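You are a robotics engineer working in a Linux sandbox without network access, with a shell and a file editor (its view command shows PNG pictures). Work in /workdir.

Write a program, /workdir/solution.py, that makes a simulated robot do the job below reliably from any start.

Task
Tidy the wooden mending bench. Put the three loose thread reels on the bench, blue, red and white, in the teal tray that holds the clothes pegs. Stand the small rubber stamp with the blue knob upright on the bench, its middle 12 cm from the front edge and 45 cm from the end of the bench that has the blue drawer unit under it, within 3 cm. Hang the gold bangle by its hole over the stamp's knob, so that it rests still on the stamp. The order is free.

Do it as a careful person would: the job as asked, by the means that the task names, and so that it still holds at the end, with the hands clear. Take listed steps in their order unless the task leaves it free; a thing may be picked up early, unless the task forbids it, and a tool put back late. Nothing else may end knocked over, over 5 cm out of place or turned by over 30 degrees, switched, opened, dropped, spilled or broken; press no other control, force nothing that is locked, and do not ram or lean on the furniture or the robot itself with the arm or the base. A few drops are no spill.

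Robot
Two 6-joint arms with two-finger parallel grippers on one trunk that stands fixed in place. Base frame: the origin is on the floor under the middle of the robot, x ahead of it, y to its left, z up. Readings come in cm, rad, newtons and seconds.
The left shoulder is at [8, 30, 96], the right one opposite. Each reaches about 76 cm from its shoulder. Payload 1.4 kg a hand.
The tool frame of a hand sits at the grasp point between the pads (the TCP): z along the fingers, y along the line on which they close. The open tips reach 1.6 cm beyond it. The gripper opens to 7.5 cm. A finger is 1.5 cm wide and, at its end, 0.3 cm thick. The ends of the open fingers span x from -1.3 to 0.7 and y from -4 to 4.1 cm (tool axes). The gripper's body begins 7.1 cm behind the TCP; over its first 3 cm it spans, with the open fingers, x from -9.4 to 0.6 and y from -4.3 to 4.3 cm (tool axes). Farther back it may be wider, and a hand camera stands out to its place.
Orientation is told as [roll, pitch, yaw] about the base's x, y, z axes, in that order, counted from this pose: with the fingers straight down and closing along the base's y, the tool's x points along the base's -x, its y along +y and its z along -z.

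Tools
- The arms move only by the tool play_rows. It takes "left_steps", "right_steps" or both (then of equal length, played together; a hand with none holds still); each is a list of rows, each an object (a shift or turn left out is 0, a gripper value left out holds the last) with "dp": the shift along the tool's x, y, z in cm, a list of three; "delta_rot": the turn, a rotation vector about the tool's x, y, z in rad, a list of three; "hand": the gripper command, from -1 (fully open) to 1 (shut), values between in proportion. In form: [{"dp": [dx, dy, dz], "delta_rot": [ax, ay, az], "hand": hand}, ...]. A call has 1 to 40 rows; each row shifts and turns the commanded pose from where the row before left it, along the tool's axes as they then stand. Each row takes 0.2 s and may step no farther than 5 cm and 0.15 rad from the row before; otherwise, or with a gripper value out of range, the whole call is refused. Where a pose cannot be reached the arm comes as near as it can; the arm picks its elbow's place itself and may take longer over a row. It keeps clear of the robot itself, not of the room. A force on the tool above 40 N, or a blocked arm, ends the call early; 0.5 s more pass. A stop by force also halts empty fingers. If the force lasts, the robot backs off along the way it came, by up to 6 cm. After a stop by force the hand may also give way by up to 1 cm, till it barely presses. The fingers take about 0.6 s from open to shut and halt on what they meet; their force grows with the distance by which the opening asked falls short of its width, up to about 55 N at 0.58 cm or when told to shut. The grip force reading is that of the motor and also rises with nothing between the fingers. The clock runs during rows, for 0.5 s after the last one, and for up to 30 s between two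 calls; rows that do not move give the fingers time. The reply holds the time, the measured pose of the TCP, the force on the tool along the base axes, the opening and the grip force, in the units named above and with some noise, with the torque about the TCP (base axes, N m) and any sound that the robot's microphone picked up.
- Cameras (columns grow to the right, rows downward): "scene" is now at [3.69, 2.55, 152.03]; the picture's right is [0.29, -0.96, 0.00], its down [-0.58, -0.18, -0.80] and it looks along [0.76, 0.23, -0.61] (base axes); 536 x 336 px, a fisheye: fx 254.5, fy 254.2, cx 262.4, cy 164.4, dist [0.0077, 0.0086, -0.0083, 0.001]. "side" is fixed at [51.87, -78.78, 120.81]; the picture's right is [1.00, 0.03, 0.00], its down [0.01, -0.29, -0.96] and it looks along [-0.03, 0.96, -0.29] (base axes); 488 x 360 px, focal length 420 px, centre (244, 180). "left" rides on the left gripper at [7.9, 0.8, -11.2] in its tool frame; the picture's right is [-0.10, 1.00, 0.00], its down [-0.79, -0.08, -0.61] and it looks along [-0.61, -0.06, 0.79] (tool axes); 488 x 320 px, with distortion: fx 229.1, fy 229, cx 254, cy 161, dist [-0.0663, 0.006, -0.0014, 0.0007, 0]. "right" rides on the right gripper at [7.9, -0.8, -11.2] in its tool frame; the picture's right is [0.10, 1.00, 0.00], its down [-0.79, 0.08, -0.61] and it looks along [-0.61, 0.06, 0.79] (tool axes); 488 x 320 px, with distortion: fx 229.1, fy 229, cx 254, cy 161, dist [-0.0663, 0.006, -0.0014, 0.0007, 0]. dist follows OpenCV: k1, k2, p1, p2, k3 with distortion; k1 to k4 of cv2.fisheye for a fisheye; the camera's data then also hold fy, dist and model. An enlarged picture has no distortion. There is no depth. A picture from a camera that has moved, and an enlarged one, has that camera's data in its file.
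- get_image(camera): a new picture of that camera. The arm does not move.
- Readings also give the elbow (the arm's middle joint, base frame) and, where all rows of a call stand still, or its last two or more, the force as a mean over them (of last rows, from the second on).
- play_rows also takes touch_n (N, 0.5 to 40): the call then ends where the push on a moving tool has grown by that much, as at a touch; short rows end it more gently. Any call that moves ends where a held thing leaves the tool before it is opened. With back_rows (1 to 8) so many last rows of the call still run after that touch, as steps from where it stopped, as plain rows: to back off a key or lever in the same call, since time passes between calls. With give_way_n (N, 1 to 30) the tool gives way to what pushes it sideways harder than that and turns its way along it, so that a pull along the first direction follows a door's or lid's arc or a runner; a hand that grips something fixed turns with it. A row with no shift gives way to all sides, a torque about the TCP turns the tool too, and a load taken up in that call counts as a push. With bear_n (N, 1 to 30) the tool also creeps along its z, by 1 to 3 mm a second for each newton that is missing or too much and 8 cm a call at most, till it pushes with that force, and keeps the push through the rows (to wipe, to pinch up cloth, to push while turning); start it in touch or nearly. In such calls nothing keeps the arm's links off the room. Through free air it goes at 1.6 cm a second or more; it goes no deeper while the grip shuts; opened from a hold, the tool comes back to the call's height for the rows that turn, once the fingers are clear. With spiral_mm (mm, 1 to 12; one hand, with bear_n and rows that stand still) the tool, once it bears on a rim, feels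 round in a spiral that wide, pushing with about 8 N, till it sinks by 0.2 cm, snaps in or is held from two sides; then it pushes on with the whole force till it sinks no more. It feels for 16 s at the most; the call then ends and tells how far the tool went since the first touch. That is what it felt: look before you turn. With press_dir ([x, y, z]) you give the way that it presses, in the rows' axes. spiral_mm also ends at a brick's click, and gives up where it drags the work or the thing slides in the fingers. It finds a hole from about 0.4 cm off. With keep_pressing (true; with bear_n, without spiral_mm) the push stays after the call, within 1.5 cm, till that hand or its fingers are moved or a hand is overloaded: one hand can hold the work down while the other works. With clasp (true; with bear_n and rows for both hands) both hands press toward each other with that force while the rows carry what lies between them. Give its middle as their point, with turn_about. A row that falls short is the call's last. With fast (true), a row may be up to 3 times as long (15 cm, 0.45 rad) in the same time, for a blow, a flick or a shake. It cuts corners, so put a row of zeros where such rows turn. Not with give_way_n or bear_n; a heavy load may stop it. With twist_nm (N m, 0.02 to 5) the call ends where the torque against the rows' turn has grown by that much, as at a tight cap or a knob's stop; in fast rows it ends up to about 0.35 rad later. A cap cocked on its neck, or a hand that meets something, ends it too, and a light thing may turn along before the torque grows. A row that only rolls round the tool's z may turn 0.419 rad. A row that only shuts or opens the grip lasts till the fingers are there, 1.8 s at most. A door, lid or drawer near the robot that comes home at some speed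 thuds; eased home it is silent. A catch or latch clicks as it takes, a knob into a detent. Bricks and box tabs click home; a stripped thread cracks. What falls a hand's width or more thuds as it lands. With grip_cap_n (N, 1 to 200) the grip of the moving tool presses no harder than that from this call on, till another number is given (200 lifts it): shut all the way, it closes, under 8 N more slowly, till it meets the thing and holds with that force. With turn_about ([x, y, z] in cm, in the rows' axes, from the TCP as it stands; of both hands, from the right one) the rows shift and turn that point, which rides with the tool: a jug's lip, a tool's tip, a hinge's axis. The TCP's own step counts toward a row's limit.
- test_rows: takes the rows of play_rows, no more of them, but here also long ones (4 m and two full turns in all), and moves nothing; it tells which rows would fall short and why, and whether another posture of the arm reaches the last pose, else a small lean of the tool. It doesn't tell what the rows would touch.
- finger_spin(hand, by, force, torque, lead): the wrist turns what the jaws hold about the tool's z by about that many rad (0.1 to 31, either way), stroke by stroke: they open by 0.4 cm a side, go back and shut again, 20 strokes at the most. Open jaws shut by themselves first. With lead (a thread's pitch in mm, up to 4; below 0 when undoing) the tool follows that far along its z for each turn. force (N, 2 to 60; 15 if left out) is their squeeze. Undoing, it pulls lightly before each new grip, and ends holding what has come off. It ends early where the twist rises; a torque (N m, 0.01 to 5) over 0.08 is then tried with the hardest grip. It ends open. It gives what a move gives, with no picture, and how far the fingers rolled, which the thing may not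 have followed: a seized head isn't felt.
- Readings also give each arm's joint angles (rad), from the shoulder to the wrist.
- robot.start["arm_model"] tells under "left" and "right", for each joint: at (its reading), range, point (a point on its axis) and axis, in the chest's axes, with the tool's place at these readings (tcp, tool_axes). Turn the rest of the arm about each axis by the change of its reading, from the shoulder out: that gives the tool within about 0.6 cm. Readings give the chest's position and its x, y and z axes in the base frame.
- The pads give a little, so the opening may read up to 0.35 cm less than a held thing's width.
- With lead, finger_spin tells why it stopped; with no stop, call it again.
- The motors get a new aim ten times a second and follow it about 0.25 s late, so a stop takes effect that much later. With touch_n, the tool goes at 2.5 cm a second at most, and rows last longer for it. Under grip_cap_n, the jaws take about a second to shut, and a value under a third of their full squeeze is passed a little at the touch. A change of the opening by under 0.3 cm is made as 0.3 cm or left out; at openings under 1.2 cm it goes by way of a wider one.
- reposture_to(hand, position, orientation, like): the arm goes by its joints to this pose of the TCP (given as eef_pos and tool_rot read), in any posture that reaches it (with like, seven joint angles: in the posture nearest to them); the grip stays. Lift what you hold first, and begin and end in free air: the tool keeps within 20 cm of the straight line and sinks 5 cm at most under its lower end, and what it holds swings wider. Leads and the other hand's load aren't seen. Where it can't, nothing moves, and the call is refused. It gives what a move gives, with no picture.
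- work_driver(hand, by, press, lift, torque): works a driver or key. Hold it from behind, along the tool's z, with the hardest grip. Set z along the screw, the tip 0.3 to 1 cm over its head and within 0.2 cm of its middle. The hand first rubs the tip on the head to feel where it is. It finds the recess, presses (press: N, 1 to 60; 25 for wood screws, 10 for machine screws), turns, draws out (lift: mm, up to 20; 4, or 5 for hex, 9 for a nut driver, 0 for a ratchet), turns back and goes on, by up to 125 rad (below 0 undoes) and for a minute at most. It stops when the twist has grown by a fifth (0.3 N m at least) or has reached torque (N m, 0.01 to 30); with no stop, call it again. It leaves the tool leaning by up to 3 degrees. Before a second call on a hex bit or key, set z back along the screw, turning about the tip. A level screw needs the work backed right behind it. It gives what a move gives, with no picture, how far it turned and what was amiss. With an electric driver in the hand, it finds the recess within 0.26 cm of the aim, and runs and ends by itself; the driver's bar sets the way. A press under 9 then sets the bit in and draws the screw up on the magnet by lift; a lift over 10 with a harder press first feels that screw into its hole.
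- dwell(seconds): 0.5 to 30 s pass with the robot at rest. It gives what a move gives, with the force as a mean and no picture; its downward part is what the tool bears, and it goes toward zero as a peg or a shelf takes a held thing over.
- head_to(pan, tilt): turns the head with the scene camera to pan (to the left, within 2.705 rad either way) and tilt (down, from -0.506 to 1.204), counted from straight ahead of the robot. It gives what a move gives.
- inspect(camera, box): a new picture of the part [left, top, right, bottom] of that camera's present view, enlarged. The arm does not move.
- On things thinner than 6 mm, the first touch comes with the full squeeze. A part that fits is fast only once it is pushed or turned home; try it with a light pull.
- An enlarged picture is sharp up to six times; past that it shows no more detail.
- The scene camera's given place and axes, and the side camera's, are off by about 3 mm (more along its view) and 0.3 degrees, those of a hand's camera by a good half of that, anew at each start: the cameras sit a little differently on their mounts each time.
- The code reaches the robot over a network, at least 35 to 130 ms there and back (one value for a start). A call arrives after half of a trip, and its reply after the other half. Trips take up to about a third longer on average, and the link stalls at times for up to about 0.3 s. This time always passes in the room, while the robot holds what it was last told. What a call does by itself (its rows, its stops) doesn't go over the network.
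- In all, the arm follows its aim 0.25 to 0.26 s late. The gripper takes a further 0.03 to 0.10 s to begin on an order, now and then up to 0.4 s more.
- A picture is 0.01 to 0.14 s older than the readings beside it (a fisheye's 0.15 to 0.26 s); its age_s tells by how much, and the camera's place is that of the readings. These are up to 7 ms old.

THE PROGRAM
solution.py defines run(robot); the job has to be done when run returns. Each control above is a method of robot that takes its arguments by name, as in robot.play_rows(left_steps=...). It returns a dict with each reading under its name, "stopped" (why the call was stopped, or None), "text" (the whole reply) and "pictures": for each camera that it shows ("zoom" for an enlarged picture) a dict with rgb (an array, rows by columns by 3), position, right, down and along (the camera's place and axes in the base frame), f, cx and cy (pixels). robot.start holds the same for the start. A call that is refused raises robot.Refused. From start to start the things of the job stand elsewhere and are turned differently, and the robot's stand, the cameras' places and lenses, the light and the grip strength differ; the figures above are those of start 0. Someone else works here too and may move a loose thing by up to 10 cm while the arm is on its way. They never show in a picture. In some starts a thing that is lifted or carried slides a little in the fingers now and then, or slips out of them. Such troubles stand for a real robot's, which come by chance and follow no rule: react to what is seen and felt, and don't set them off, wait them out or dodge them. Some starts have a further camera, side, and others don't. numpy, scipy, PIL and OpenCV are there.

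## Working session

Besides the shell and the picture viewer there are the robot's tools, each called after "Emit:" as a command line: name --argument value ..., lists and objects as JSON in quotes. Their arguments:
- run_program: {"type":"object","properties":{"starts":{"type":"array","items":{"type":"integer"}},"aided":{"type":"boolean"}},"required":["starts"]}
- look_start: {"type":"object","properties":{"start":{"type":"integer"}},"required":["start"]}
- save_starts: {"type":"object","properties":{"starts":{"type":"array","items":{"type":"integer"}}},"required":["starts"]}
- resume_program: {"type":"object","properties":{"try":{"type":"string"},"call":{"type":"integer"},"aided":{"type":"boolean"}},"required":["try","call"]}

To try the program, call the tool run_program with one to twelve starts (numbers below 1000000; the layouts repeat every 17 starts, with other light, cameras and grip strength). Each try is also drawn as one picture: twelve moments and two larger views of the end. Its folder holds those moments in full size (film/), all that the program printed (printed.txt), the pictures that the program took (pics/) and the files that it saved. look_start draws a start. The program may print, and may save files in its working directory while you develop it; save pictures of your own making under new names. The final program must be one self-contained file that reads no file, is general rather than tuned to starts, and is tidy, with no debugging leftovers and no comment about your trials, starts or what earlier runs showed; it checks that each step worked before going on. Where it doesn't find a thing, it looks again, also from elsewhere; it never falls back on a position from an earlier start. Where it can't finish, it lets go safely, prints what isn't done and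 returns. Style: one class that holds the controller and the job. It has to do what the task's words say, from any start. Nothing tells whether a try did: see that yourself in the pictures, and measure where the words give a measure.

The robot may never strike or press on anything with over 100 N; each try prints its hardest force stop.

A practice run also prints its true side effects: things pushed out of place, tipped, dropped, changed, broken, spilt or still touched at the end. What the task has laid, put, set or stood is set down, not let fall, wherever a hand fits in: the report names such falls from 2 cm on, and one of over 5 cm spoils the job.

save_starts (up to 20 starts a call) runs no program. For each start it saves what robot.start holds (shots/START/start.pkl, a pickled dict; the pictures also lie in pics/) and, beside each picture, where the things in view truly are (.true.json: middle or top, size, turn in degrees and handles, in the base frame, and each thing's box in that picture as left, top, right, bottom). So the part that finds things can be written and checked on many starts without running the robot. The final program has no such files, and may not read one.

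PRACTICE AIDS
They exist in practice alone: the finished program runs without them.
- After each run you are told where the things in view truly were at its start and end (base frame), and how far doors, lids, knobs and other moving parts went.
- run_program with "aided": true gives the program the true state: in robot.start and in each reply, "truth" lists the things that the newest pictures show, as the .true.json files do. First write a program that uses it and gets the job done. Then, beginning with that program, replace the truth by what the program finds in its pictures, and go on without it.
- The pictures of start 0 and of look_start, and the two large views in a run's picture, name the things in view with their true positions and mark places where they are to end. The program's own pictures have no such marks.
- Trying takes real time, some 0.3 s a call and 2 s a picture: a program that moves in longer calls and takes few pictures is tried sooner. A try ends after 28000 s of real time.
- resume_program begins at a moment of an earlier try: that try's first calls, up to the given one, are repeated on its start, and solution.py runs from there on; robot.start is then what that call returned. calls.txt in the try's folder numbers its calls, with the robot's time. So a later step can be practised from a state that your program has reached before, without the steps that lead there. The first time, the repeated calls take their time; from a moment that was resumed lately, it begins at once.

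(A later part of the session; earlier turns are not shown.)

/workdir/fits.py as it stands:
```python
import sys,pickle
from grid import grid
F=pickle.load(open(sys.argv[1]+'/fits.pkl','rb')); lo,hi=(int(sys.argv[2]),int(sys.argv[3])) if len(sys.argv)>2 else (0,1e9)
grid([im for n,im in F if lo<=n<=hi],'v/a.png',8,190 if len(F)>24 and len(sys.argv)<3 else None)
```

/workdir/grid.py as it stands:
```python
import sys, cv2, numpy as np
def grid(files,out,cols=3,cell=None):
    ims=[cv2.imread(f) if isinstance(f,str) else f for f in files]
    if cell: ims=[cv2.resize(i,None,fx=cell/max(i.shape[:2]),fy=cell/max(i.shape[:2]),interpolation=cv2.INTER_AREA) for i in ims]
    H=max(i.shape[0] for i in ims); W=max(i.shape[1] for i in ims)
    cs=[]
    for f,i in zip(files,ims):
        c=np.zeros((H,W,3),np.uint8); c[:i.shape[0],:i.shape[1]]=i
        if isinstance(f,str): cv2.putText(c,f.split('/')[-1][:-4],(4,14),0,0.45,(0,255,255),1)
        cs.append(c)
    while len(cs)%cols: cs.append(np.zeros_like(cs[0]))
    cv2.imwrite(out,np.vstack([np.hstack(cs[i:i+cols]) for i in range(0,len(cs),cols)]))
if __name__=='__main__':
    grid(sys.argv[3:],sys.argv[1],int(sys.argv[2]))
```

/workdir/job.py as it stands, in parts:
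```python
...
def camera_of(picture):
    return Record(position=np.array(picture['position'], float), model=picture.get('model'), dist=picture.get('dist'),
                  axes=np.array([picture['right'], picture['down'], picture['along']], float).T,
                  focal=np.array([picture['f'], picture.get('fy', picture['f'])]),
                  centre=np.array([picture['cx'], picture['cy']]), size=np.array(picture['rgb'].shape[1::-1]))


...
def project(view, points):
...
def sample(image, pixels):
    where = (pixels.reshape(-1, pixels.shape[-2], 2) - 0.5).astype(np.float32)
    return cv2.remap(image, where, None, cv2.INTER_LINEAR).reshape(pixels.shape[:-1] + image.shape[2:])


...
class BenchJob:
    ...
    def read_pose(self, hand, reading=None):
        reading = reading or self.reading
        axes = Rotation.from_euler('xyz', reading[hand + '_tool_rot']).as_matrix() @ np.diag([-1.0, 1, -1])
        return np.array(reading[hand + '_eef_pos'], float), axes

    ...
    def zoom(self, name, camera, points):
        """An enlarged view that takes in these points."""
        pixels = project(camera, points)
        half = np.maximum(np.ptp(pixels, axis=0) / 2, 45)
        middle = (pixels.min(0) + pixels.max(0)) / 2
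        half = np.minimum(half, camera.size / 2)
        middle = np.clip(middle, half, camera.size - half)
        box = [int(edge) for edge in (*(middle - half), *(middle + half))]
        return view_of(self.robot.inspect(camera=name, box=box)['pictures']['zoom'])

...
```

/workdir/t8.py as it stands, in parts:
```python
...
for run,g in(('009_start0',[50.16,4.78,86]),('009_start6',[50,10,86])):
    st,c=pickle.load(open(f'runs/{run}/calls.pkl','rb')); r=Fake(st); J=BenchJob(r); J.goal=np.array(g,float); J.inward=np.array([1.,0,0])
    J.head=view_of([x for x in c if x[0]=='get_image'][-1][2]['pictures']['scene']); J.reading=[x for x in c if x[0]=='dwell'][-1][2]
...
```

```bash
cd /workdir && for k in 6 7 8 10; do echo == $k; grep -E "PLAN|!!|survey|pegs|hung|real" runs/010_start$k/log.txt | cut -c1-200 | grep -vE "^  survey" | head -40; done
```

```text
== 6
   hung#8 0.10 0.14 [57.4  11.63 88.36] [-0.29  0.5   0.81]
PLAN#9 red reel [39.58 13.31 88.  ] ('right', 3.3, 'z', array([ 0.32,  0.41, -0.85]), array([39.45, 13.15, 88.87]))
   pegs#26 0.84 [-0.4 -1.6 -0.4]
   pegs#29 0.83 [ 0.2 -0.2  0.1]
   pegs#32 0.79 [ 0.1 -0.1  0. ]
PLAN#37 white reel [46.47 -1.95 88.  ] ('right', 3.1, 'z', array([ 0.43,  0.3 , -0.85]), array([46.3 , -2.07, 88.87]))
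   pegs#54 0.79 [-0.7 -0.3 -0.2]
   pegs#57 0.79 [-0.2 -0.2  0.4]
   pegs#60 0.76 [ 0.4  0.  -0.5]
PLAN#67 blue reel [58.2  -4.41 88.  ] ('right', 5.6, 'z', array([ 0.47,  0.23, -0.85]), array([58.01, -4.51, 88.87]))
   pegs#84 0.68 [-1.4  0.  -0.2]
   pegs#87 0.72 [ 0.4 -0.2  0.4]
   pegs#90 0.75 [ 0.1  0.  -0.2]
PLAN#95 stamp [58.71 11.42 89.8 ] ('left', 2.9, 'z', array([ 0.49, -0.17, -0.85]), array([58.51, 11.49, 91.77]))
PLAN#121 bangle [50.48 20.88 86.5 ] ('left', 1.9, 'z', array([ 0.38, -0.31, -0.87]), array([50.43, 24.4 , 87.8 ]))
PLAN#149 blue reel [49.69  8.58 87.34] None
PLAN#149 blue reel [49.69  8.58 87.34] None
   hung#155 0.46 0.37 [49.34  8.88 89.  ] [ 0. -0.  1.]
PLAN#155 blue reel [53.45  9.11 87.34] None
PLAN#155 blue reel [53.45  9.11 87.34] None
   hung#160 0.47 0.38 [49.35  8.89 89.  ] [ 0. -0.  1.]
PLAN#160 blue reel [53.47  9.11 87.34] None
PLAN#160 blue reel [53.47  9.11 87.34] None
   hung#165 0.46 0.37 [49.35  8.89 89.  ] [ 0. -0.  1.]
PLAN#165 blue reel [53.52  9.11 87.34] None
PLAN#165 blue reel [53.52  9.11 87.34] None
   hung#170 0.47 0.37 [49.34  8.88 89.  ] [0. 0. 1.]
PLAN#170 blue reel [53.51  9.11 87.34] None
PLAN#170 blue reel [53.51  9.11 87.34] None
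   hung#175 0.46 0.37 [49.35  8.88 89.  ] [ 0. -0.  1.]
   hung#180 0.47 0.37 [49.34  8.88 89.  ] [ 0. -0.  1.]
real 513s calls 180
== 7
   hung#8 0.09 0.10 [59.12 -3.05 89.  ] [-0. -0.  1.]
PLAN#9 white reel [40.92 -6.65 88.  ] ('right', 3.0, 'z', array([ 0.43,  0.29, -0.85]), array([40.74, -6.77, 88.87]))
   pegs#26 0.91 [-0.4 -0.1  0. ]
   pegs#28 0.91 [0. 0. 0.]
   pegs#31 0.89 [-0.1  0.1  0.1]
PLAN#36 red reel [53.02  3.68 88.  ] ('right', 4.8, 'z', array([ 0.49,  0.35, -0.8 ]), array([52.86,  3.57, 88.85]))
   pegs#53 0.89 [-0.3  0.1  0.1]
   pegs#56 0.85 [ 0.3  0.2 -0.2]
   pegs#59 0.82 [0.2 0.  0.1]
PLAN#64 blue reel [53.35 -4.2  88.  ] ('right', 3.3, 'z', array([ 0.46,  0.25, -0.85]), array([53.17, -4.3 , 88.87]))
   pegs#83 0.87 [-0.2 -0.1 -0.2]
   pegs#85 0.88 [-0.1  0.   0.1]
   pegs#88 0.67 [0.2 0.  0. ]
PLAN#94 stamp [60.03 -4.35 89.8 ] ('right', 3.2, 'z', array([ 0.62,  0.29, -0.73]), array([59.86, -4.43, 91.73]))
PLAN#123 bangle [44.29 15.12 86.5 ] ('left', 1.7, 'z', array([ 0.32, -0.37, -0.87]), array([44.83, 18.59, 87.8 ]))
   hung#156 0.43 0.36 [49.19  4.75 89.  ] [ 0. -0.  1.]
real 471s calls 156
== 8
   hung#8 0.09 0.09 [55.83  4.96 89.  ] [-0. -0.  1.]
PLAN#9 red reel [36.74 -6.86 88.  ] ('right', 2.8, 'z', array([ 0.42,  0.31, -0.85]), array([36.57, -6.99, 88.87]))
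   pegs#25 0.82 [-0.3 -0.1 -0.5]
   pegs#28 0.80 [ 0.1  0.  -0.1]
   pegs#31 0.79 [0.  0.2 0.3]
PLAN#37 white reel [42.71 -8.97 88.  ] ('left', 4.7, 'z', array([ 0.36, -0.58, -0.73]), array([42.61, -8.81, 88.83]))
   pegs#56 0.75 [ 0.1 -0.8  0.2]
   pegs#59 0.76 [ 0.  -0.1 -0.1]
   pegs#64 0.69 [ 0.  -0.1  0.2]
PLAN#70 blue reel [56.77 -4.94 88.  ] ('right', 3.4, 'z', array([ 0.47,  0.23, -0.85]), array([56.58, -5.04, 88.87]))
   pegs#90 0.83 [-0.3 -0.1 -0.5]
   pegs#93 0.81 [-0.1  0.   0.2]
   pegs#96 0.68 [ 0.  -0.1  0.1]
PLAN#101 stamp [57.11  3.92 89.8 ] ('left', 2.8, 'z', array([ 0.54, -0.28, -0.8 ]), array([56.93,  4.01, 91.75]))
PLAN#131 bangle [43.23 17.22 86.5 ] ('left', 1.6, 'z', array([ 0.43, -0.37, -0.83]), array([43.47, 20.76, 87.77]))
   hung#164 0.45 0.39 [44.8   5.02 89.  ] [-0. -0.  1.]
real 501s calls 164
== 10
   hung#8 0.12 0.13 [54.34  8.01 89.  ] [0. 0. 1.]
PLAN#9 red reel [44.07  4.74 88.  ] ('right', 3.4, 'z', array([ 0.39,  0.35, -0.85]), array([43.91,  4.59, 88.87]))
   pegs#25 0.86 [-0.1 -0.7 -0.5]
   pegs#28 0.85 [ 0.3  0.  -0.2]
   pegs#31 0.74 [0.2 0.  0.2]
PLAN#37 white reel [48.76  1.04 88.  ] ('right', 4.2, 'z', array([ 0.35,  0.26, -0.9 ]), array([48.58,  0.91, 88.89]))
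   pegs#53 0.85 [ 0.1 -0.4 -0.4]
   pegs#55 0.84 [0. 0. 0.]
   pegs#58 0.81 [-0.2 -0.1  0.3]
PLAN#64 blue reel [60.73 -1.45 88.  ] ('right', 5.1, 'z', array([ 0.6 ,  0.32, -0.73]), array([60.57, -1.53, 88.83]))
   pegs#80 0.76 [-0.6 -0.2  0. ]
   pegs#83 0.74 [-0.2  0.1  0.2]
   pegs#86 0.76 [ 0.3  0.  -0.3]
  !!#86 drop_pose no way to set the blue reel down
  !!#86 put no way to set the blue reel down
PLAN#106 blue reel [38.35  2.13 88.12] ('right', 3.0, 'z', array([ 0.31,  0.31, -0.9 ]), array([38.19,  1.98, 89.01]))
   pegs#122 0.87 [-0.1 -0.5 -0.5]
   pegs#125 0.88 [ 0.1 -0.4  0. ]
   pegs#128 0.86 [0.  0.4 0.2]
PLAN#134 stamp [55.27  8.51 89.8 ] ('left', 2.3, 'z', array([ 0.48, -0.21, -0.85]), array([55.07,  8.6 , 91.77]))
PLAN#161 bangle [45.56 15.61 86.5 ] ('left', 2.1, 'z', array([ 0.33, -0.36, -0.87]), array([46.02, 19.1 , 87.8 ]))
   hung#192 0.56 0.42 [45.17  4.66 89.  ] [ 0. -0.  1.]
real 574s calls 192
```

```bash
cd /workdir && grep -E "survey" runs/010_start6/log.txt | cut -c1-220 | sed -n 5,14p; python fits.py runs/010_start6
```

```text
  survey#52 tray[ 50.55 -17.74  88.  ]0.62 stam[58.72 11.43 89.8 ]0.72 bang[50.58 20.79 86.5 ]0.67 blue[58.2  -4.41 88.  ]0.61 red ? whit?
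  survey#70 tray[ 50.52 -17.7   88.  ]0.43 stam[58.72 11.43 89.8 ]0.72 bang[50.59 20.79 86.5 ]0.67 blue[58.21 -4.41 88.  ]0.60 red ? whit?
  survey#82 tray[ 50.36 -17.68  88.  ]0.63 stam[58.71 11.42 89.8 ]0.72 bang[50.6 20.8 86.5]0.67 blue? red ? whit[ 54.03 -12.47  89.55]0.79
  survey#99 tray[ 50.36 -17.7   88.  ]0.67 stam[58.61 11.36 89.8 ]0.72 bang[50.48 20.88 86.5 ]0.60 blue? red [ 50.42 -20.25  89.4 ]0.61 whit[ 54.02 -12.47  89.55]0.79
  survey#111 tray[ 50.36 -17.7   88.  ]0.66 stam? bang? blue? red [ 50.41 -20.25  89.4 ]0.59 whit[ 54.03 -12.47  89.55]0.79
  survey#124 tray[ 50.36 -17.7   88.  ]0.66 stam[49.26  8.69 89.87]0.60 bang[50.59 20.79 86.5 ]0.67 blue[53.04  9.61 87.34]0.41L red [ 50.44 -20.17  89.4 ]0.59 whit[ 54.02 -12.47  89.55]0.80
  survey#136 tray[ 50.36 -17.7   88.  ]0.66 stam[49.28  8.63 89.87]0.55 bang? blue[49.7   8.54 87.34]0.46L red [ 50.44 -20.17  89.4 ]0.60 whit[ 54.02 -12.48  89.55]0.79
  survey#138 tray[ 50.36 -17.7   88.  ]0.66 stam[49.27  8.62 89.87]0.56 bang? blue[49.69  8.58 87.34]0.44L red [ 50.43 -20.23  89.4 ]0.60 whit[ 54.02 -12.47  89.55]0.80
  survey#155 tray[ 50.36 -17.7   88.  ]0.66 stam[49.17  8.66 89.87]0.56 bang[49.34  8.88 89.  ]0.46 blue[53.45  9.11 87.34]0.41L red [ 50.41 -20.24  89.4 ]0.59 whit[ 54.02 -12.47  89.55]0.80
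  survey#160 tray[ 50.36 -17.7   88.  ]0.66 stam[49.17  8.67 89.87]0.56 bang[49.35  8.89 89.  ]0.47 blue[53.47  9.11 87.34]0.42L red [ 50.42 -20.24  89.4 ]0.60 whit[ 54.01 -12.47  89.55]0.79
```

View /workdir/v/a.png

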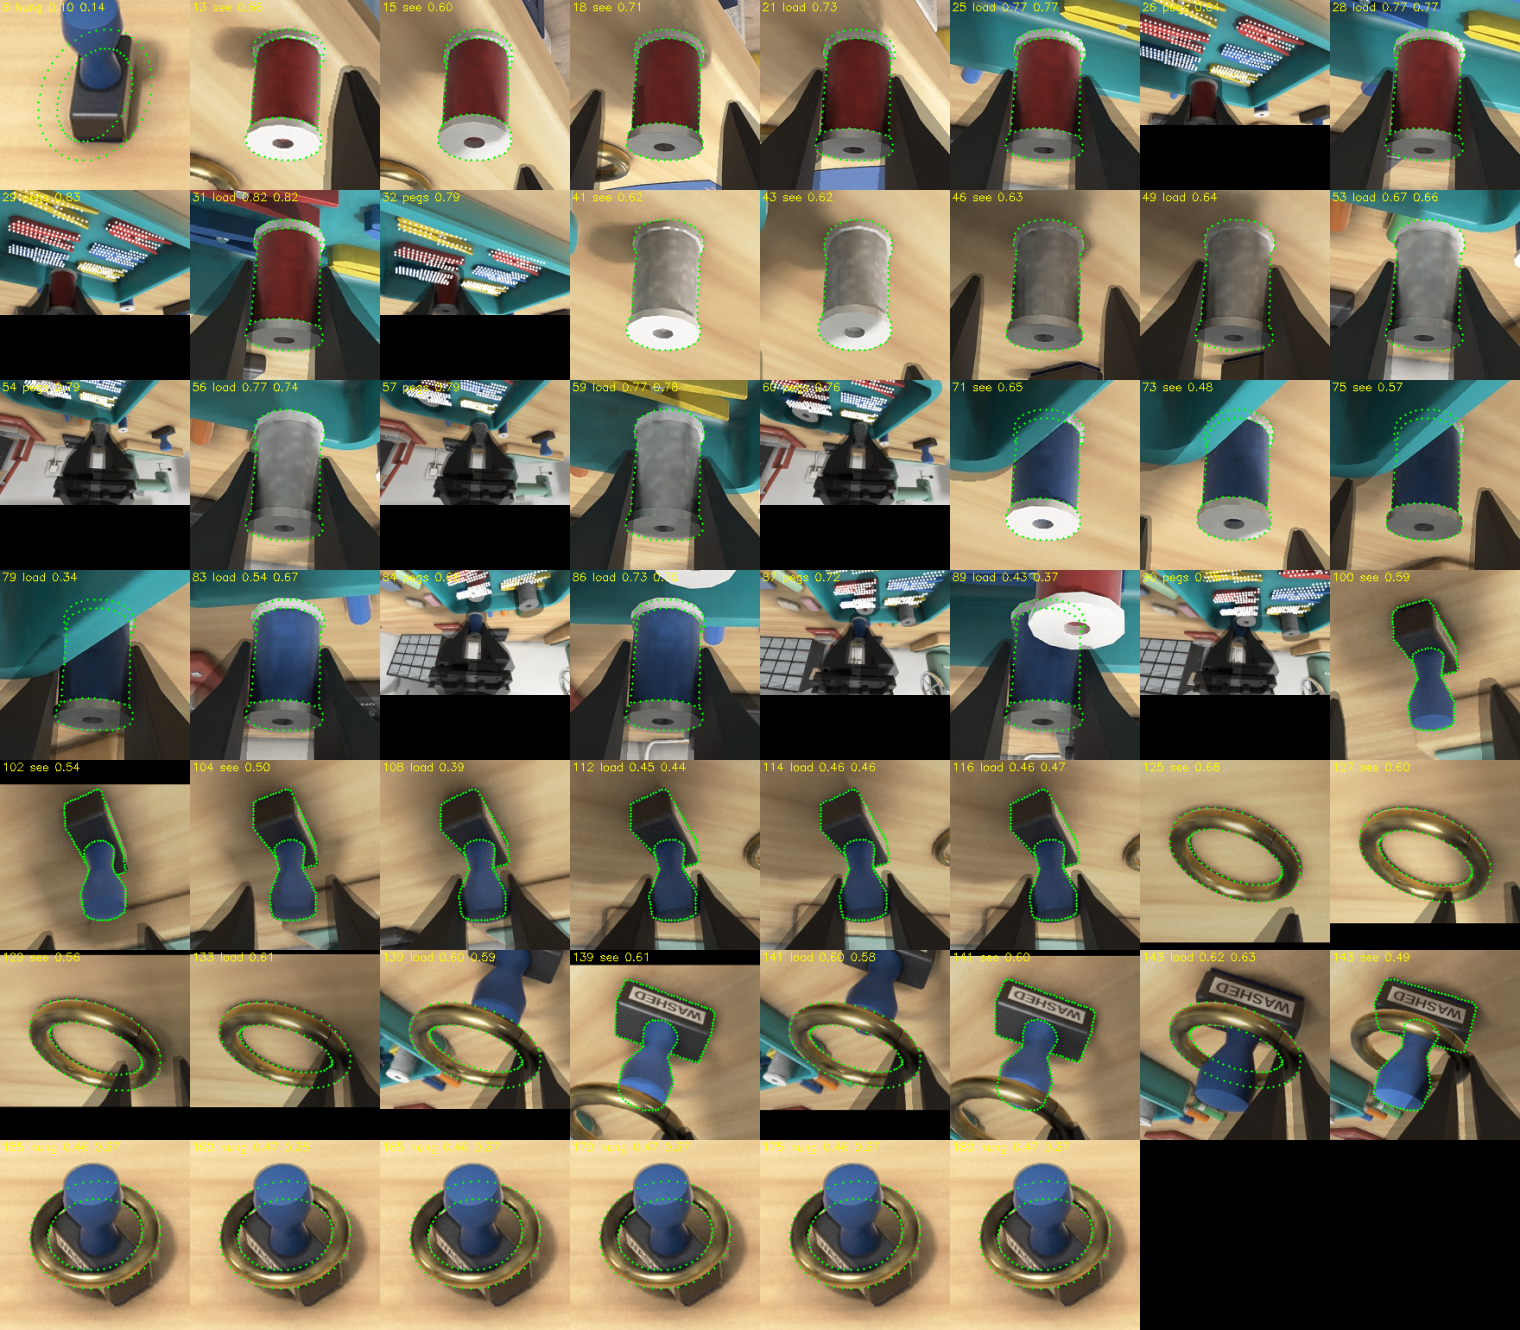

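```bash
cd /workdir && sed -n '/^PLAN#64/,/^PLAN#106/p' runs/010_start10/log.txt | cut -c1-170 | sed -n '14,44p'; grep -h "drop" runs/010_start7/log.txt runs/010_start8/log.txt | cut -c1-30 | uniq; cat > ends.py <<'E'
import sys,pickle,cv2,numpy as np
from grid import grid
from job import *
out=[]
for d in sys.argv[1:]:
    st,c=pickle.load(open(d+'/calls.pkl','rb'))
    p=[x[2]['pictures']['zoom'] for x in c if x[0]=='inspect' and x[1]['camera']=='scene' and x[1]['box'][2]-x[1]['box'][0]>200][-1]
    g=np.array([l for l in open(d+'/log.txt') if l.startswith('goal')][0].split('[')[1].split(']')[0].split(),float)
    u=project(camera_of(p),g+[[14,8,3],[-10,-42,0]]).astype(int); im=p['rgb'][u[0,1]:u[1,1],u[0,0]:u[1,0],::-1].copy(); im=cv2.resize(im,None,fx=480/im.shape[1],fy=480/im.shape[1],interpolation=cv2.INTER_CUBIC)
    cv2.putText(im,d.split('_')[-1],(4,14),0,.5,(0,0,0),2); out.append(im)
grid(out,'v/a.png',3 if len(out)>4 else 2)
E
python ends.py runs/010_start{6,7,8,10}
```

```text
   open#74 r 0 -> 2.52 16.6 [60.41 -1.4  88.52] 
   load#75 0.58 [-0.01 -0.12  0.71] up [ 0. -0.  1.]
    play#76 r true [60.26 -1.35 90.23] lag [0.22 0.01 1.16] F [6.7, 3.3, -0.7] w 2.52 
     miss [-0.16  0.04 -0.29] 
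   drop [ 48.67 -25.46  87.4 ] [ 48.23 -25.21  89.92] [ 0.65 -0.19 -0.74] 1.9
    play#77 r true [ 48.16 -24.82  94.08] lag [ 0.06 -0.39  0.45] F [3.9, 1.4, -0.4] w 2.44 
  survey#78 tray[ 45.04 -22.26  88.  ]0.63 stam[55.27  8.51 89.8 ]0.65 bang[45.82 15.82 86.5 ]0.65 blue? red ? whit[ 48.12 -15.97  89.23]0.81
   load#79 0.50 0.53 [ 0.02 -0.1   0.72] up [ 0.01 -0.    1.  ]
   pegs#80 0.76 [-0.6 -0.2  0. ]
   drop [ 48.67 -25.46  87.4 ] [ 48.24 -25.24  89.94] [ 0.65 -0.19 -0.74] 2.3
    play#81 r true [ 48.26 -25.29  94.64] lag [-0.1  -0.37  0.31] F [3.8, 1.1, 0.8] w 2.44 
     miss [ 0.02 -0.05  0.1 ] 
   load#82 0.53 0.53 [ 0.05 -0.07  0.73] up [-0. -0.  1.]
   pegs#83 0.74 [-0.2  0.1  0.2]
   drop [ 48.67 -25.46  87.4 ] [ 48.24 -25.27  89.97] [ 0.65 -0.19 -0.74] 2.4
    play#84 r true [ 48.15 -25.28  91.26] lag [ 0.02  0.02 -0.39] F [0.6, -0.1, 2.0] w 2.44 
     miss [-0.1  -0.01 -0.21] 
   load#85 0.25 0.35 [-0.96 -0.07 -0.36] up [ 0.23 -0.06  0.97]
   pegs#86 0.76 [ 0.3  0.  -0.3]
  !!#86 drop_pose no way to set the blue reel down
  !!#86 put no way to set the blue reel down
   drop [38.76 -5.5  86.  ] [38.53 -5.59 87.  ] [ 0.66  0.5  -0.56] 4.3
    play#87 r true [38.48 -5.58 89.43] lag [ 0.05  0.   -0.23] F [0.6, -0.9, 3.0] w 2.44 
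  survey#88 tray[ 44.86 -21.97  88.  ]0.71 stam[55.29  8.52 89.8 ]0.66 bang[45.82 15.84 86.5 ]0.65 blue? red [ 44.18 -23.41  89.46]0.65 whit?
   drop [38.76  2.5  86.  ] [38.54  2.38 87.  ] [ 0.58  0.59 -0.56] 4.3
    play#89 r true [38.22  2.27 89.28] lag [ 0.32  0.11 -0.08] F [-3.7, -4.2, 1.3] w 2.44 
  survey#90 tray[ 44.75 -22.01  88.  ]0.68 stam[55.27  8.51 89.8 ]0.65 bang[45.81 15.82 86.5 ]0.65 blue? red [ 44.17 -23.31  89.46]0.65 whit[ 48.13 -15.98  89.23]0.80
   load#91 0.02 0.42 [ 0.22 -0.07  0.23] up [-0.09 -0.09  0.99]
   drop [38.76  2.5  86.  ] [38.7   2.53 88.32] [ 0.52  0.53 -0.67] 0.0
    play#92 r true [38.8   2.62 91.34] lag [ 0.21  0.   -0.09] F [-5.4, -5.3, -1.3] w 2.44 
    play#93 r true [38.69  2.53 90.38] lag [-0.01 -0.12 -0.46] F [-1.9, -2.9, -0.7] w 2.44 
   drop [ 53.65 -24.67  87.4 ]
   drop [ 53.62 -16.25  87.4 ]
   drop [ 50.07 -26.85  87.4 ]
   drop [ 50.22 -27.13  87.4 ]
   drop [49.88  4.62 86.  ] [4
   drop [49.31  4.61 88.5 ] [5
   drop [ 48.87 -25.06  87.4 ]
   drop [ 45.23 -17.28  87.4 ]
   drop [ 45.72 -26.93  87.4 ]
   drop [ 45.49 -25.47  87.4 ]
   drop [45.26  3.82 86.  ] [4
   drop [45.62  4.61 88.5 ] [4
```

View /workdir/v/a.png

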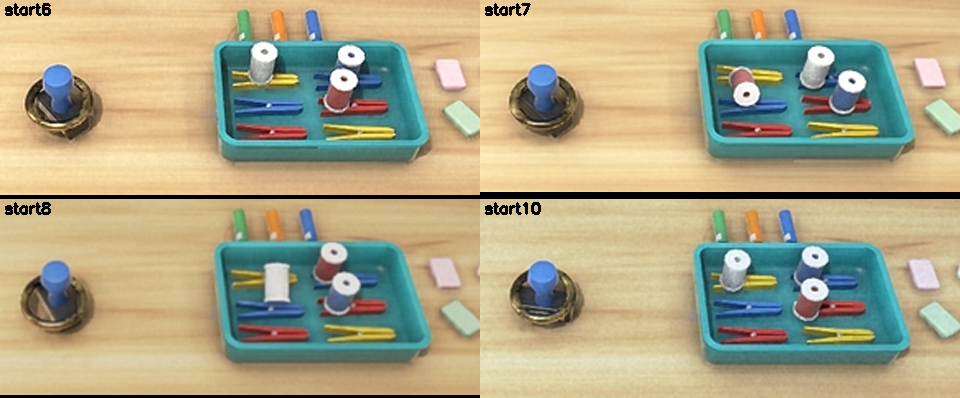

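```bash
cd /workdir && sed -n '/pegs#53/,/^PLAN#64/p' runs/010_start7/log.txt | cut -c1-150; sed -n '/pegs#56/,/^PLAN#70/p' runs/010_start8/log.txt | cut -c1-150; cat > miss.py <<'E'
import sys,re,numpy as np
M=[];n=0;P=0
for d in sys.argv[1:]:
    L=open(d+'/log.txt').read().split('\n')
    for i,l in enumerate(L):
        if l.startswith('   open#') and L[i-1].startswith('     miss'): M.append([float(x) for x in L[i-1].split('[')[1].split(']')[0].split()])
M=np.array(M); print(len(M),'mean',M.mean(0).round(2),'sd',M.std(0).round(2),'max',abs(M).max(0))
E
python miss.py runs/010_*
```

```text
   pegs#53 0.89 [-0.3  0.1  0.1]
   drop [ 53.62 -16.25  87.4 ] [ 52.38 -16.82  90.43] [ 0.62  0.32 -0.71] 1.6
    play#54 r true [ 52.17 -16.83  94.92] lag [ 0.19 -0.22  0.49] F [4.1, 2.2, 0.8] w 2.44 
     miss [-0.21 -0.01 -0.12] 
   load#55 0.65 0.62 [-0.26 -0.05  1.68] up [ 0.01 -0.    1.  ]
   pegs#56 0.85 [ 0.3  0.2 -0.2]
   drop [ 53.62 -16.25  87.4 ] [ 52.38 -16.83  90.41] [ 0.62  0.32 -0.71] 1.6
    play#57 r true [ 52.19 -16.8   91.8 ] lag [ 0.22 -0.1  -0.5 ] F [-0.7, 0.4, 2.0] w 2.44 
     miss [-0.19  0.03 -0.11] 
   load#58 0.66 0.65 [-0.26 -0.06  1.67] up [ 0. -0.  1.]
   pegs#59 0.82 [0.2 0.  0.1]
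   drop [ 53.62 -16.25  87.4 ] [ 52.38 -16.83  90.41] [ 0.62  0.32 -0.71] 1.6
    play#60 r true [ 52.29 -16.8   90.92] lag [ 0.23 -0.13 -0.43] F [-1.6, -0.7, 1.2] w 2.44 
     miss [-0.09  0.03 -0.19] 
    play#61 r true [ 52.23 -16.81  90.22] lag [ 0.12 -0.13 -0.64] F [0.1, -0.3, 2.0] w 2.44 
     miss [-0.15  0.02 -0.09] 
   open#62 r 4.15 -> 4.16 0.0 [ 52.19 -16.84  90.11] 
    play#63 r true [ 52.02 -16.9   91.8 ] lag [0.32 0.03 0.84] F [-1.3, -0.3, -3.0] w 4.16 
     miss [-0.17 -0.06 -0.11] 
    play#64 r true [ 52.28 -16.89  95.25] lag [0.25 0.06 0.85] F [0.4, 0.0, -1.2] w 4.16 
     miss [ 0.09 -0.05  0.14] 
PLAN#64 blue reel [53.35 -4.2  88.  ] ('right', 3.3, 'z', array([ 0.46,  0.25, -0.85]), array([53.17, -4.3 , 88.87]))
   pegs#56 0.75 [ 0.1 -0.8  0.2]
   drop [ 45.23 -17.28  87.4 ] [ 44.96 -17.37  90.17] [ 0.44 -0.53 -0.73] 2.2
    play#57 l true [ 44.94 -17.28  94.73] lag [-0.09 -0.13 -0.49] F [-5.0, 6.5, -2.4] w 2.46 
     miss [-0.01  0.08 -0.04] 
   load#58 0.66 0.62 [0.43 0.26 0.64] up [ 0. -0.  1.]
   pegs#59 0.76 [ 0.  -0.1 -0.1]
   drop [ 45.23 -17.28  87.4 ] [ 44.96 -17.36  90.16] [ 0.44 -0.52 -0.73] 2.2
    play#60 l true [ 44.87 -17.24  91.16] lag [ 0.01 -0.14  1.09] F [8.2, -9.8, 1.5] w 2.46 
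    play#61 l true [ 44.84 -17.22  91.1 ] lag [ 0.12 -0.19  1.22] F [-3.7, 5.0, -2.4] w 2.46 
    play#62 l true [ 45.09 -17.49  92.16] lag [ 0.01 -0.05  0.43] F [-2.4, 3.7, -2.2] w 2.46 
     miss [ 0.13 -0.13  0.51] 
   load#63 0.63 0.66 [0.43 0.26 0.64] up [-0.01  0.01  1.  ]
   pegs#64 0.69 [ 0.  -0.1  0.2]
   drop [ 45.23 -17.28  87.4 ] [ 44.96 -17.36  90.16] [ 0.44 -0.52 -0.73] 2.2
    play#65 l true [ 44.93 -17.26  90.42] lag [-0.03 -0.05 -0.7 ] F [1.2, -0.7, 1.9] w 2.46 
    play#66 l true [ 44.85 -17.18  90.51] lag [ 0.1  -0.18  0.08] F [-2.9, 4.6, -1.7] w 2.46 
     miss [-0.11  0.18 -0.35] 
    play#67 l true [ 45.22 -17.55  90.11] lag [-0.28  0.24 -1.12] F [5.1, -7.2, 4.0] w 2.46 
     miss [ 0.26 -0.19  0.04] 
   open#68 l 4.15 -> 4.16 0.0 [ 45.11 -17.47  89.98] 
    play#69 l true [ 45.   -17.26  91.58] lag [ 0.03 -0.14  1.09] F [-1.1, 2.9, -2.3] w 4.16 
     miss [-0.11  0.2  -0.2 ] 
    play#70 l true [ 45.2  -17.53  96.77] lag [ 0.01 -0.1  -0.5 ] F [-6.0, 8.3, -3.5] w 4.16 
     miss [ 0.09 -0.06  1.78] NOT THERE
PLAN#70 blue reel [56.77 -4.94 88.  ] ('right', 3.4, 'z', array([ 0.47,  0.23, -0.85]), array([56.58, -5.04, 88.87]))
42 mean [0.03 0.01 0.02] sd [0.14 0.08 0.18] max [0.28 0.21 0.5 ]
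```

```bash
cd /workdir && sed -n '/^PLAN#36/,/pegs#53/p' runs/010_start7/log.txt | cut -c1-170;  sed -n '/^PLAN#37/,/pegs#56/p' runs/010_start8/log.txt | cut -c1-170 | grep -E "see|open|load"; python - <<'E'
import pickle
from grid import grid
o=[]
for d,lo,hi in(('7',40,59),('8',42,64),('10',68,92)):
    F=[im for n,im in pickle.load(open(f'/workdir/runs/010_start{d}/fits.pkl','rb')) if lo<=n<=hi]; o+=F[-8:]
grid(o,'/workdir/v/a.png',8,190)
E
```

```text
PLAN#36 red reel [53.02  3.68 88.  ] ('right', 4.8, 'z', array([ 0.49,  0.35, -0.8 ]), array([52.86,  3.57, 88.85]))
    play#37 r true [43.51 -2.92 97.4 ] lag [0.4  0.08 0.1 ] F [-1.1, -1.5, -0.3] w 4.16 
   open#38 r 4.75 -> 4.76 0.0 [43.55 -2.89 97.43] 
  survey#39 tray? stam? bang[44.31 15.14 86.5 ]0.65 blue? red [53.    3.72 88.  ]0.58 whit?
   see#40 red reel 0.67  off [ 0.53  0.16 -0.02] error r [ 0.04 -0.22 -0.17] [-0.89  0.8   3.97]
    play#41 r true [51.36  2.82 93.84] lag [ 0.27 -0.13 -0.84] F [-0.3, 0.1, 0.4] w 4.76 
   see#42 red reel 0.63  off [-0.01 -0.01  0.17] error r [ 0.11 -0.21 -0.02] [-0.85  1.06  3.9 ]
     miss [-0.24  0.16  0.68] 
    play#43 r true [52.87  3.68 89.52] lag [ 0.4  -0.12 -0.4 ] F [-6.4, -4.0, 0.1] w 4.76 
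     miss [ 0.02  0.11 -0.33] 
   see#44 red reel 0.71  off [0.02 0.06 0.03] error r [ 0.17 -0.24 -0.02] [-0.83  1.18  3.91]
    play#45 r true [52.67  3.55 88.59] lag [ 0.29 -0.1   0.68] F [4.1, 3.4, 1.2] w 4.76 
    play#46 r true [52.59  3.49 88.5 ] lag [ 0.31 -0.04 -0.11] F [-3.8, -2.3, -1.3] w 4.76 
     miss [-0.26 -0.08 -0.34] 
   open#47 r 0 -> 2.44 18.2 [52.63  3.49 88.53] 
   load#48 0.66 [-0.12 -0.07  0.75] up [-0. -0.  1.]
    play#49 r true [52.65  3.58 90.56] lag [0.34 0.05 1.16] F [-1.0, -0.1, -2.7] w 2.44 
     miss [0.02 0.09 0.03] 
   drop [ 53.62 -16.25  87.4 ] [ 53.07 -16.34  89.93] [ 0.58  0.17 -0.8 ] 2.5
    play#50 r true [ 52.8  -16.18  94.37] lag [ 0.27 -0.16  0.17] F [3.6, -0.1, 0.5] w 2.44 
  survey#51 tray[ 50.35 -22.64  88.  ]0.60 stam[60.08 -4.31 89.8 ]0.64 bang[44.29 15.13 86.5 ]0.65 blue[53.35 -4.2  88.  ]0.59 red ? whit?
   load#52 0.30 0.70 [-0.24 -0.07  1.69] up [0.13 0.04 0.99]
   pegs#53 0.89 [-0.3  0.1  0.1]
   open#40 l 4.75 -> 4.74 0.1 [36.75  0.76 97.46] 
   see#42 white reel 0.69  off [-0.42 -1.05  2.36] error l [1.34 0.52 1.05] [-1.19  3.29 -1.69]
   see#44 white reel 0.74  off [-0.37 -0.47 -0.13] error l [1.34 1.03 0.83] [-1.67  4.02 -1.71]
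   see#48 white reel 0.72  off [-0.14 -0.   -0.01] error l [1.28 1.15 0.89] [-1.7   4.27 -1.82]
   open#50 l 0 -> 2.46 16.1 [42.59 -8.83 88.78] 
   load#51 0.70 [0.45 0.25 0.64] up [ 0. -0.  1.]
   load#55 0.65 0.51 [0.44 0.27 0.64] up [-0.01  0.01  1.  ]
```

View /workdir/v/a.png

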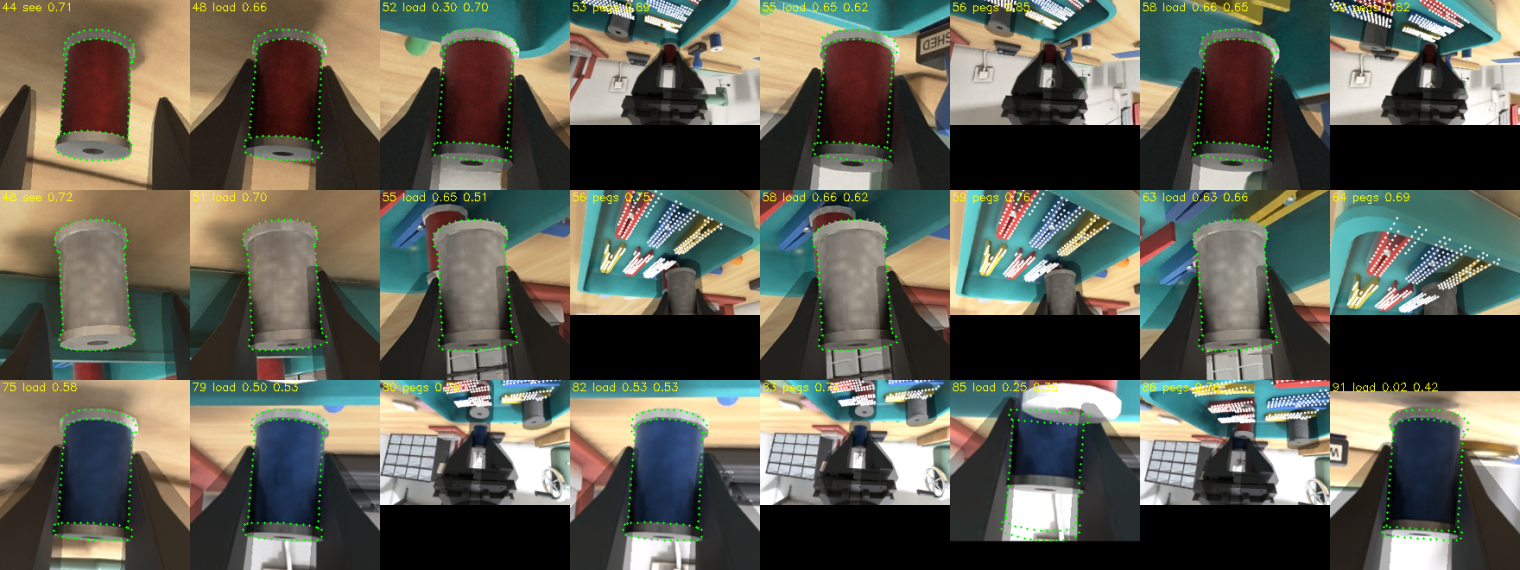

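```bash
cd /workdir && cat > held.py <<'E'
import sys,pickle,cv2,numpy as np,re
from grid import grid
from job import *
def fixed(c,st,n,size=230,half=3.6,at=(0,0,.8)):
    name,k,r=c[n-1]; hand=k['camera']; p=r['pictures']['zoom']; v=camera_of(p)
    rd=[x[2] for x in c[:n] if hand+'_eef_pos' in x[2]][-1]
    R=Rotation.from_euler('xyz',rd[hand+'_tool_rot']).as_matrix()@np.diag([-1.,1,-1]); t=np.array(rd[hand+'_eef_pos'])
    g=np.linspace(-half,half,size); P=np.array(at)+g[None,:,None]*np.array([0,1,0])+g[:,None,None]*np.array([-.79,0,-.61])
    im=sample(p['rgb'],project(v,P@R.T+t))[:,:,::-1].copy()
    for q in range(0,size,size//6): cv2.line(im,(0,q),(12,q),(0,255,0),1)
    return im
if __name__=='__main__':
    out=[]
    for a in sys.argv[1:]:
        d,ns=a.split(':'); st,c=pickle.load(open(f'runs/{d}/calls.pkl','rb'))
        for n in ns.split(','): im=fixed(c,st,int(n),300); cv2.putText(im,d[-3:]+' '+n,(14,14),0,.5,(0,255,255),1); out.append(im)
    grid(out,'v/a.png',4)
E
python held.py 010_start7:48,52,55,58 010_start10:75,79,85,91; grep -h "load#" runs/010_*/log.txt | awk '{ if ($3+0>0 && $3 > 1.1*$2) print }' | cut -c1-100
```

```text
   load#85 0.25 0.35 [-0.96 -0.07 -0.36] up [ 0.23 -0.06  0.97]
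   load#91 0.02 0.42 [ 0.22 -0.07  0.23] up [-0.09 -0.09  0.99]
   load#94 0.44 0.60 [-0.01 -0.08  0.98] up [-0.   -0.01  1.  ]
   load#176 0.48 0.63 [ 0.38 -3.25  2.65] up [-0.03 -0.03  1.  ]
   load#83 0.54 0.67 [0.1  0.05 0.87] up [ 0.03 -0.01  1.  ]
   load#52 0.30 0.70 [-0.24 -0.07  1.69] up [0.13 0.04 0.99]
   load#112 0.44 0.49 [ 1.2  -0.07  1.3 ] up [0.01 0.02 1.  ]
   load#117 0.44 0.49 [ 1.23 -0.11  1.32] up [0.01 0.01 1.  ]
   load#140 0.44 0.68 [ 0.7  -2.9   2.35] up [ 0.05 -0.07  1.  ]
   load#147 0.48 0.53 [ 0.66 -2.46  1.92] up [-0.01 -0.01  1.  ]
   load#152 0.49 0.61 [ 0.37 -2.91  2.81] up [0.05 0.04 1.  ]
```

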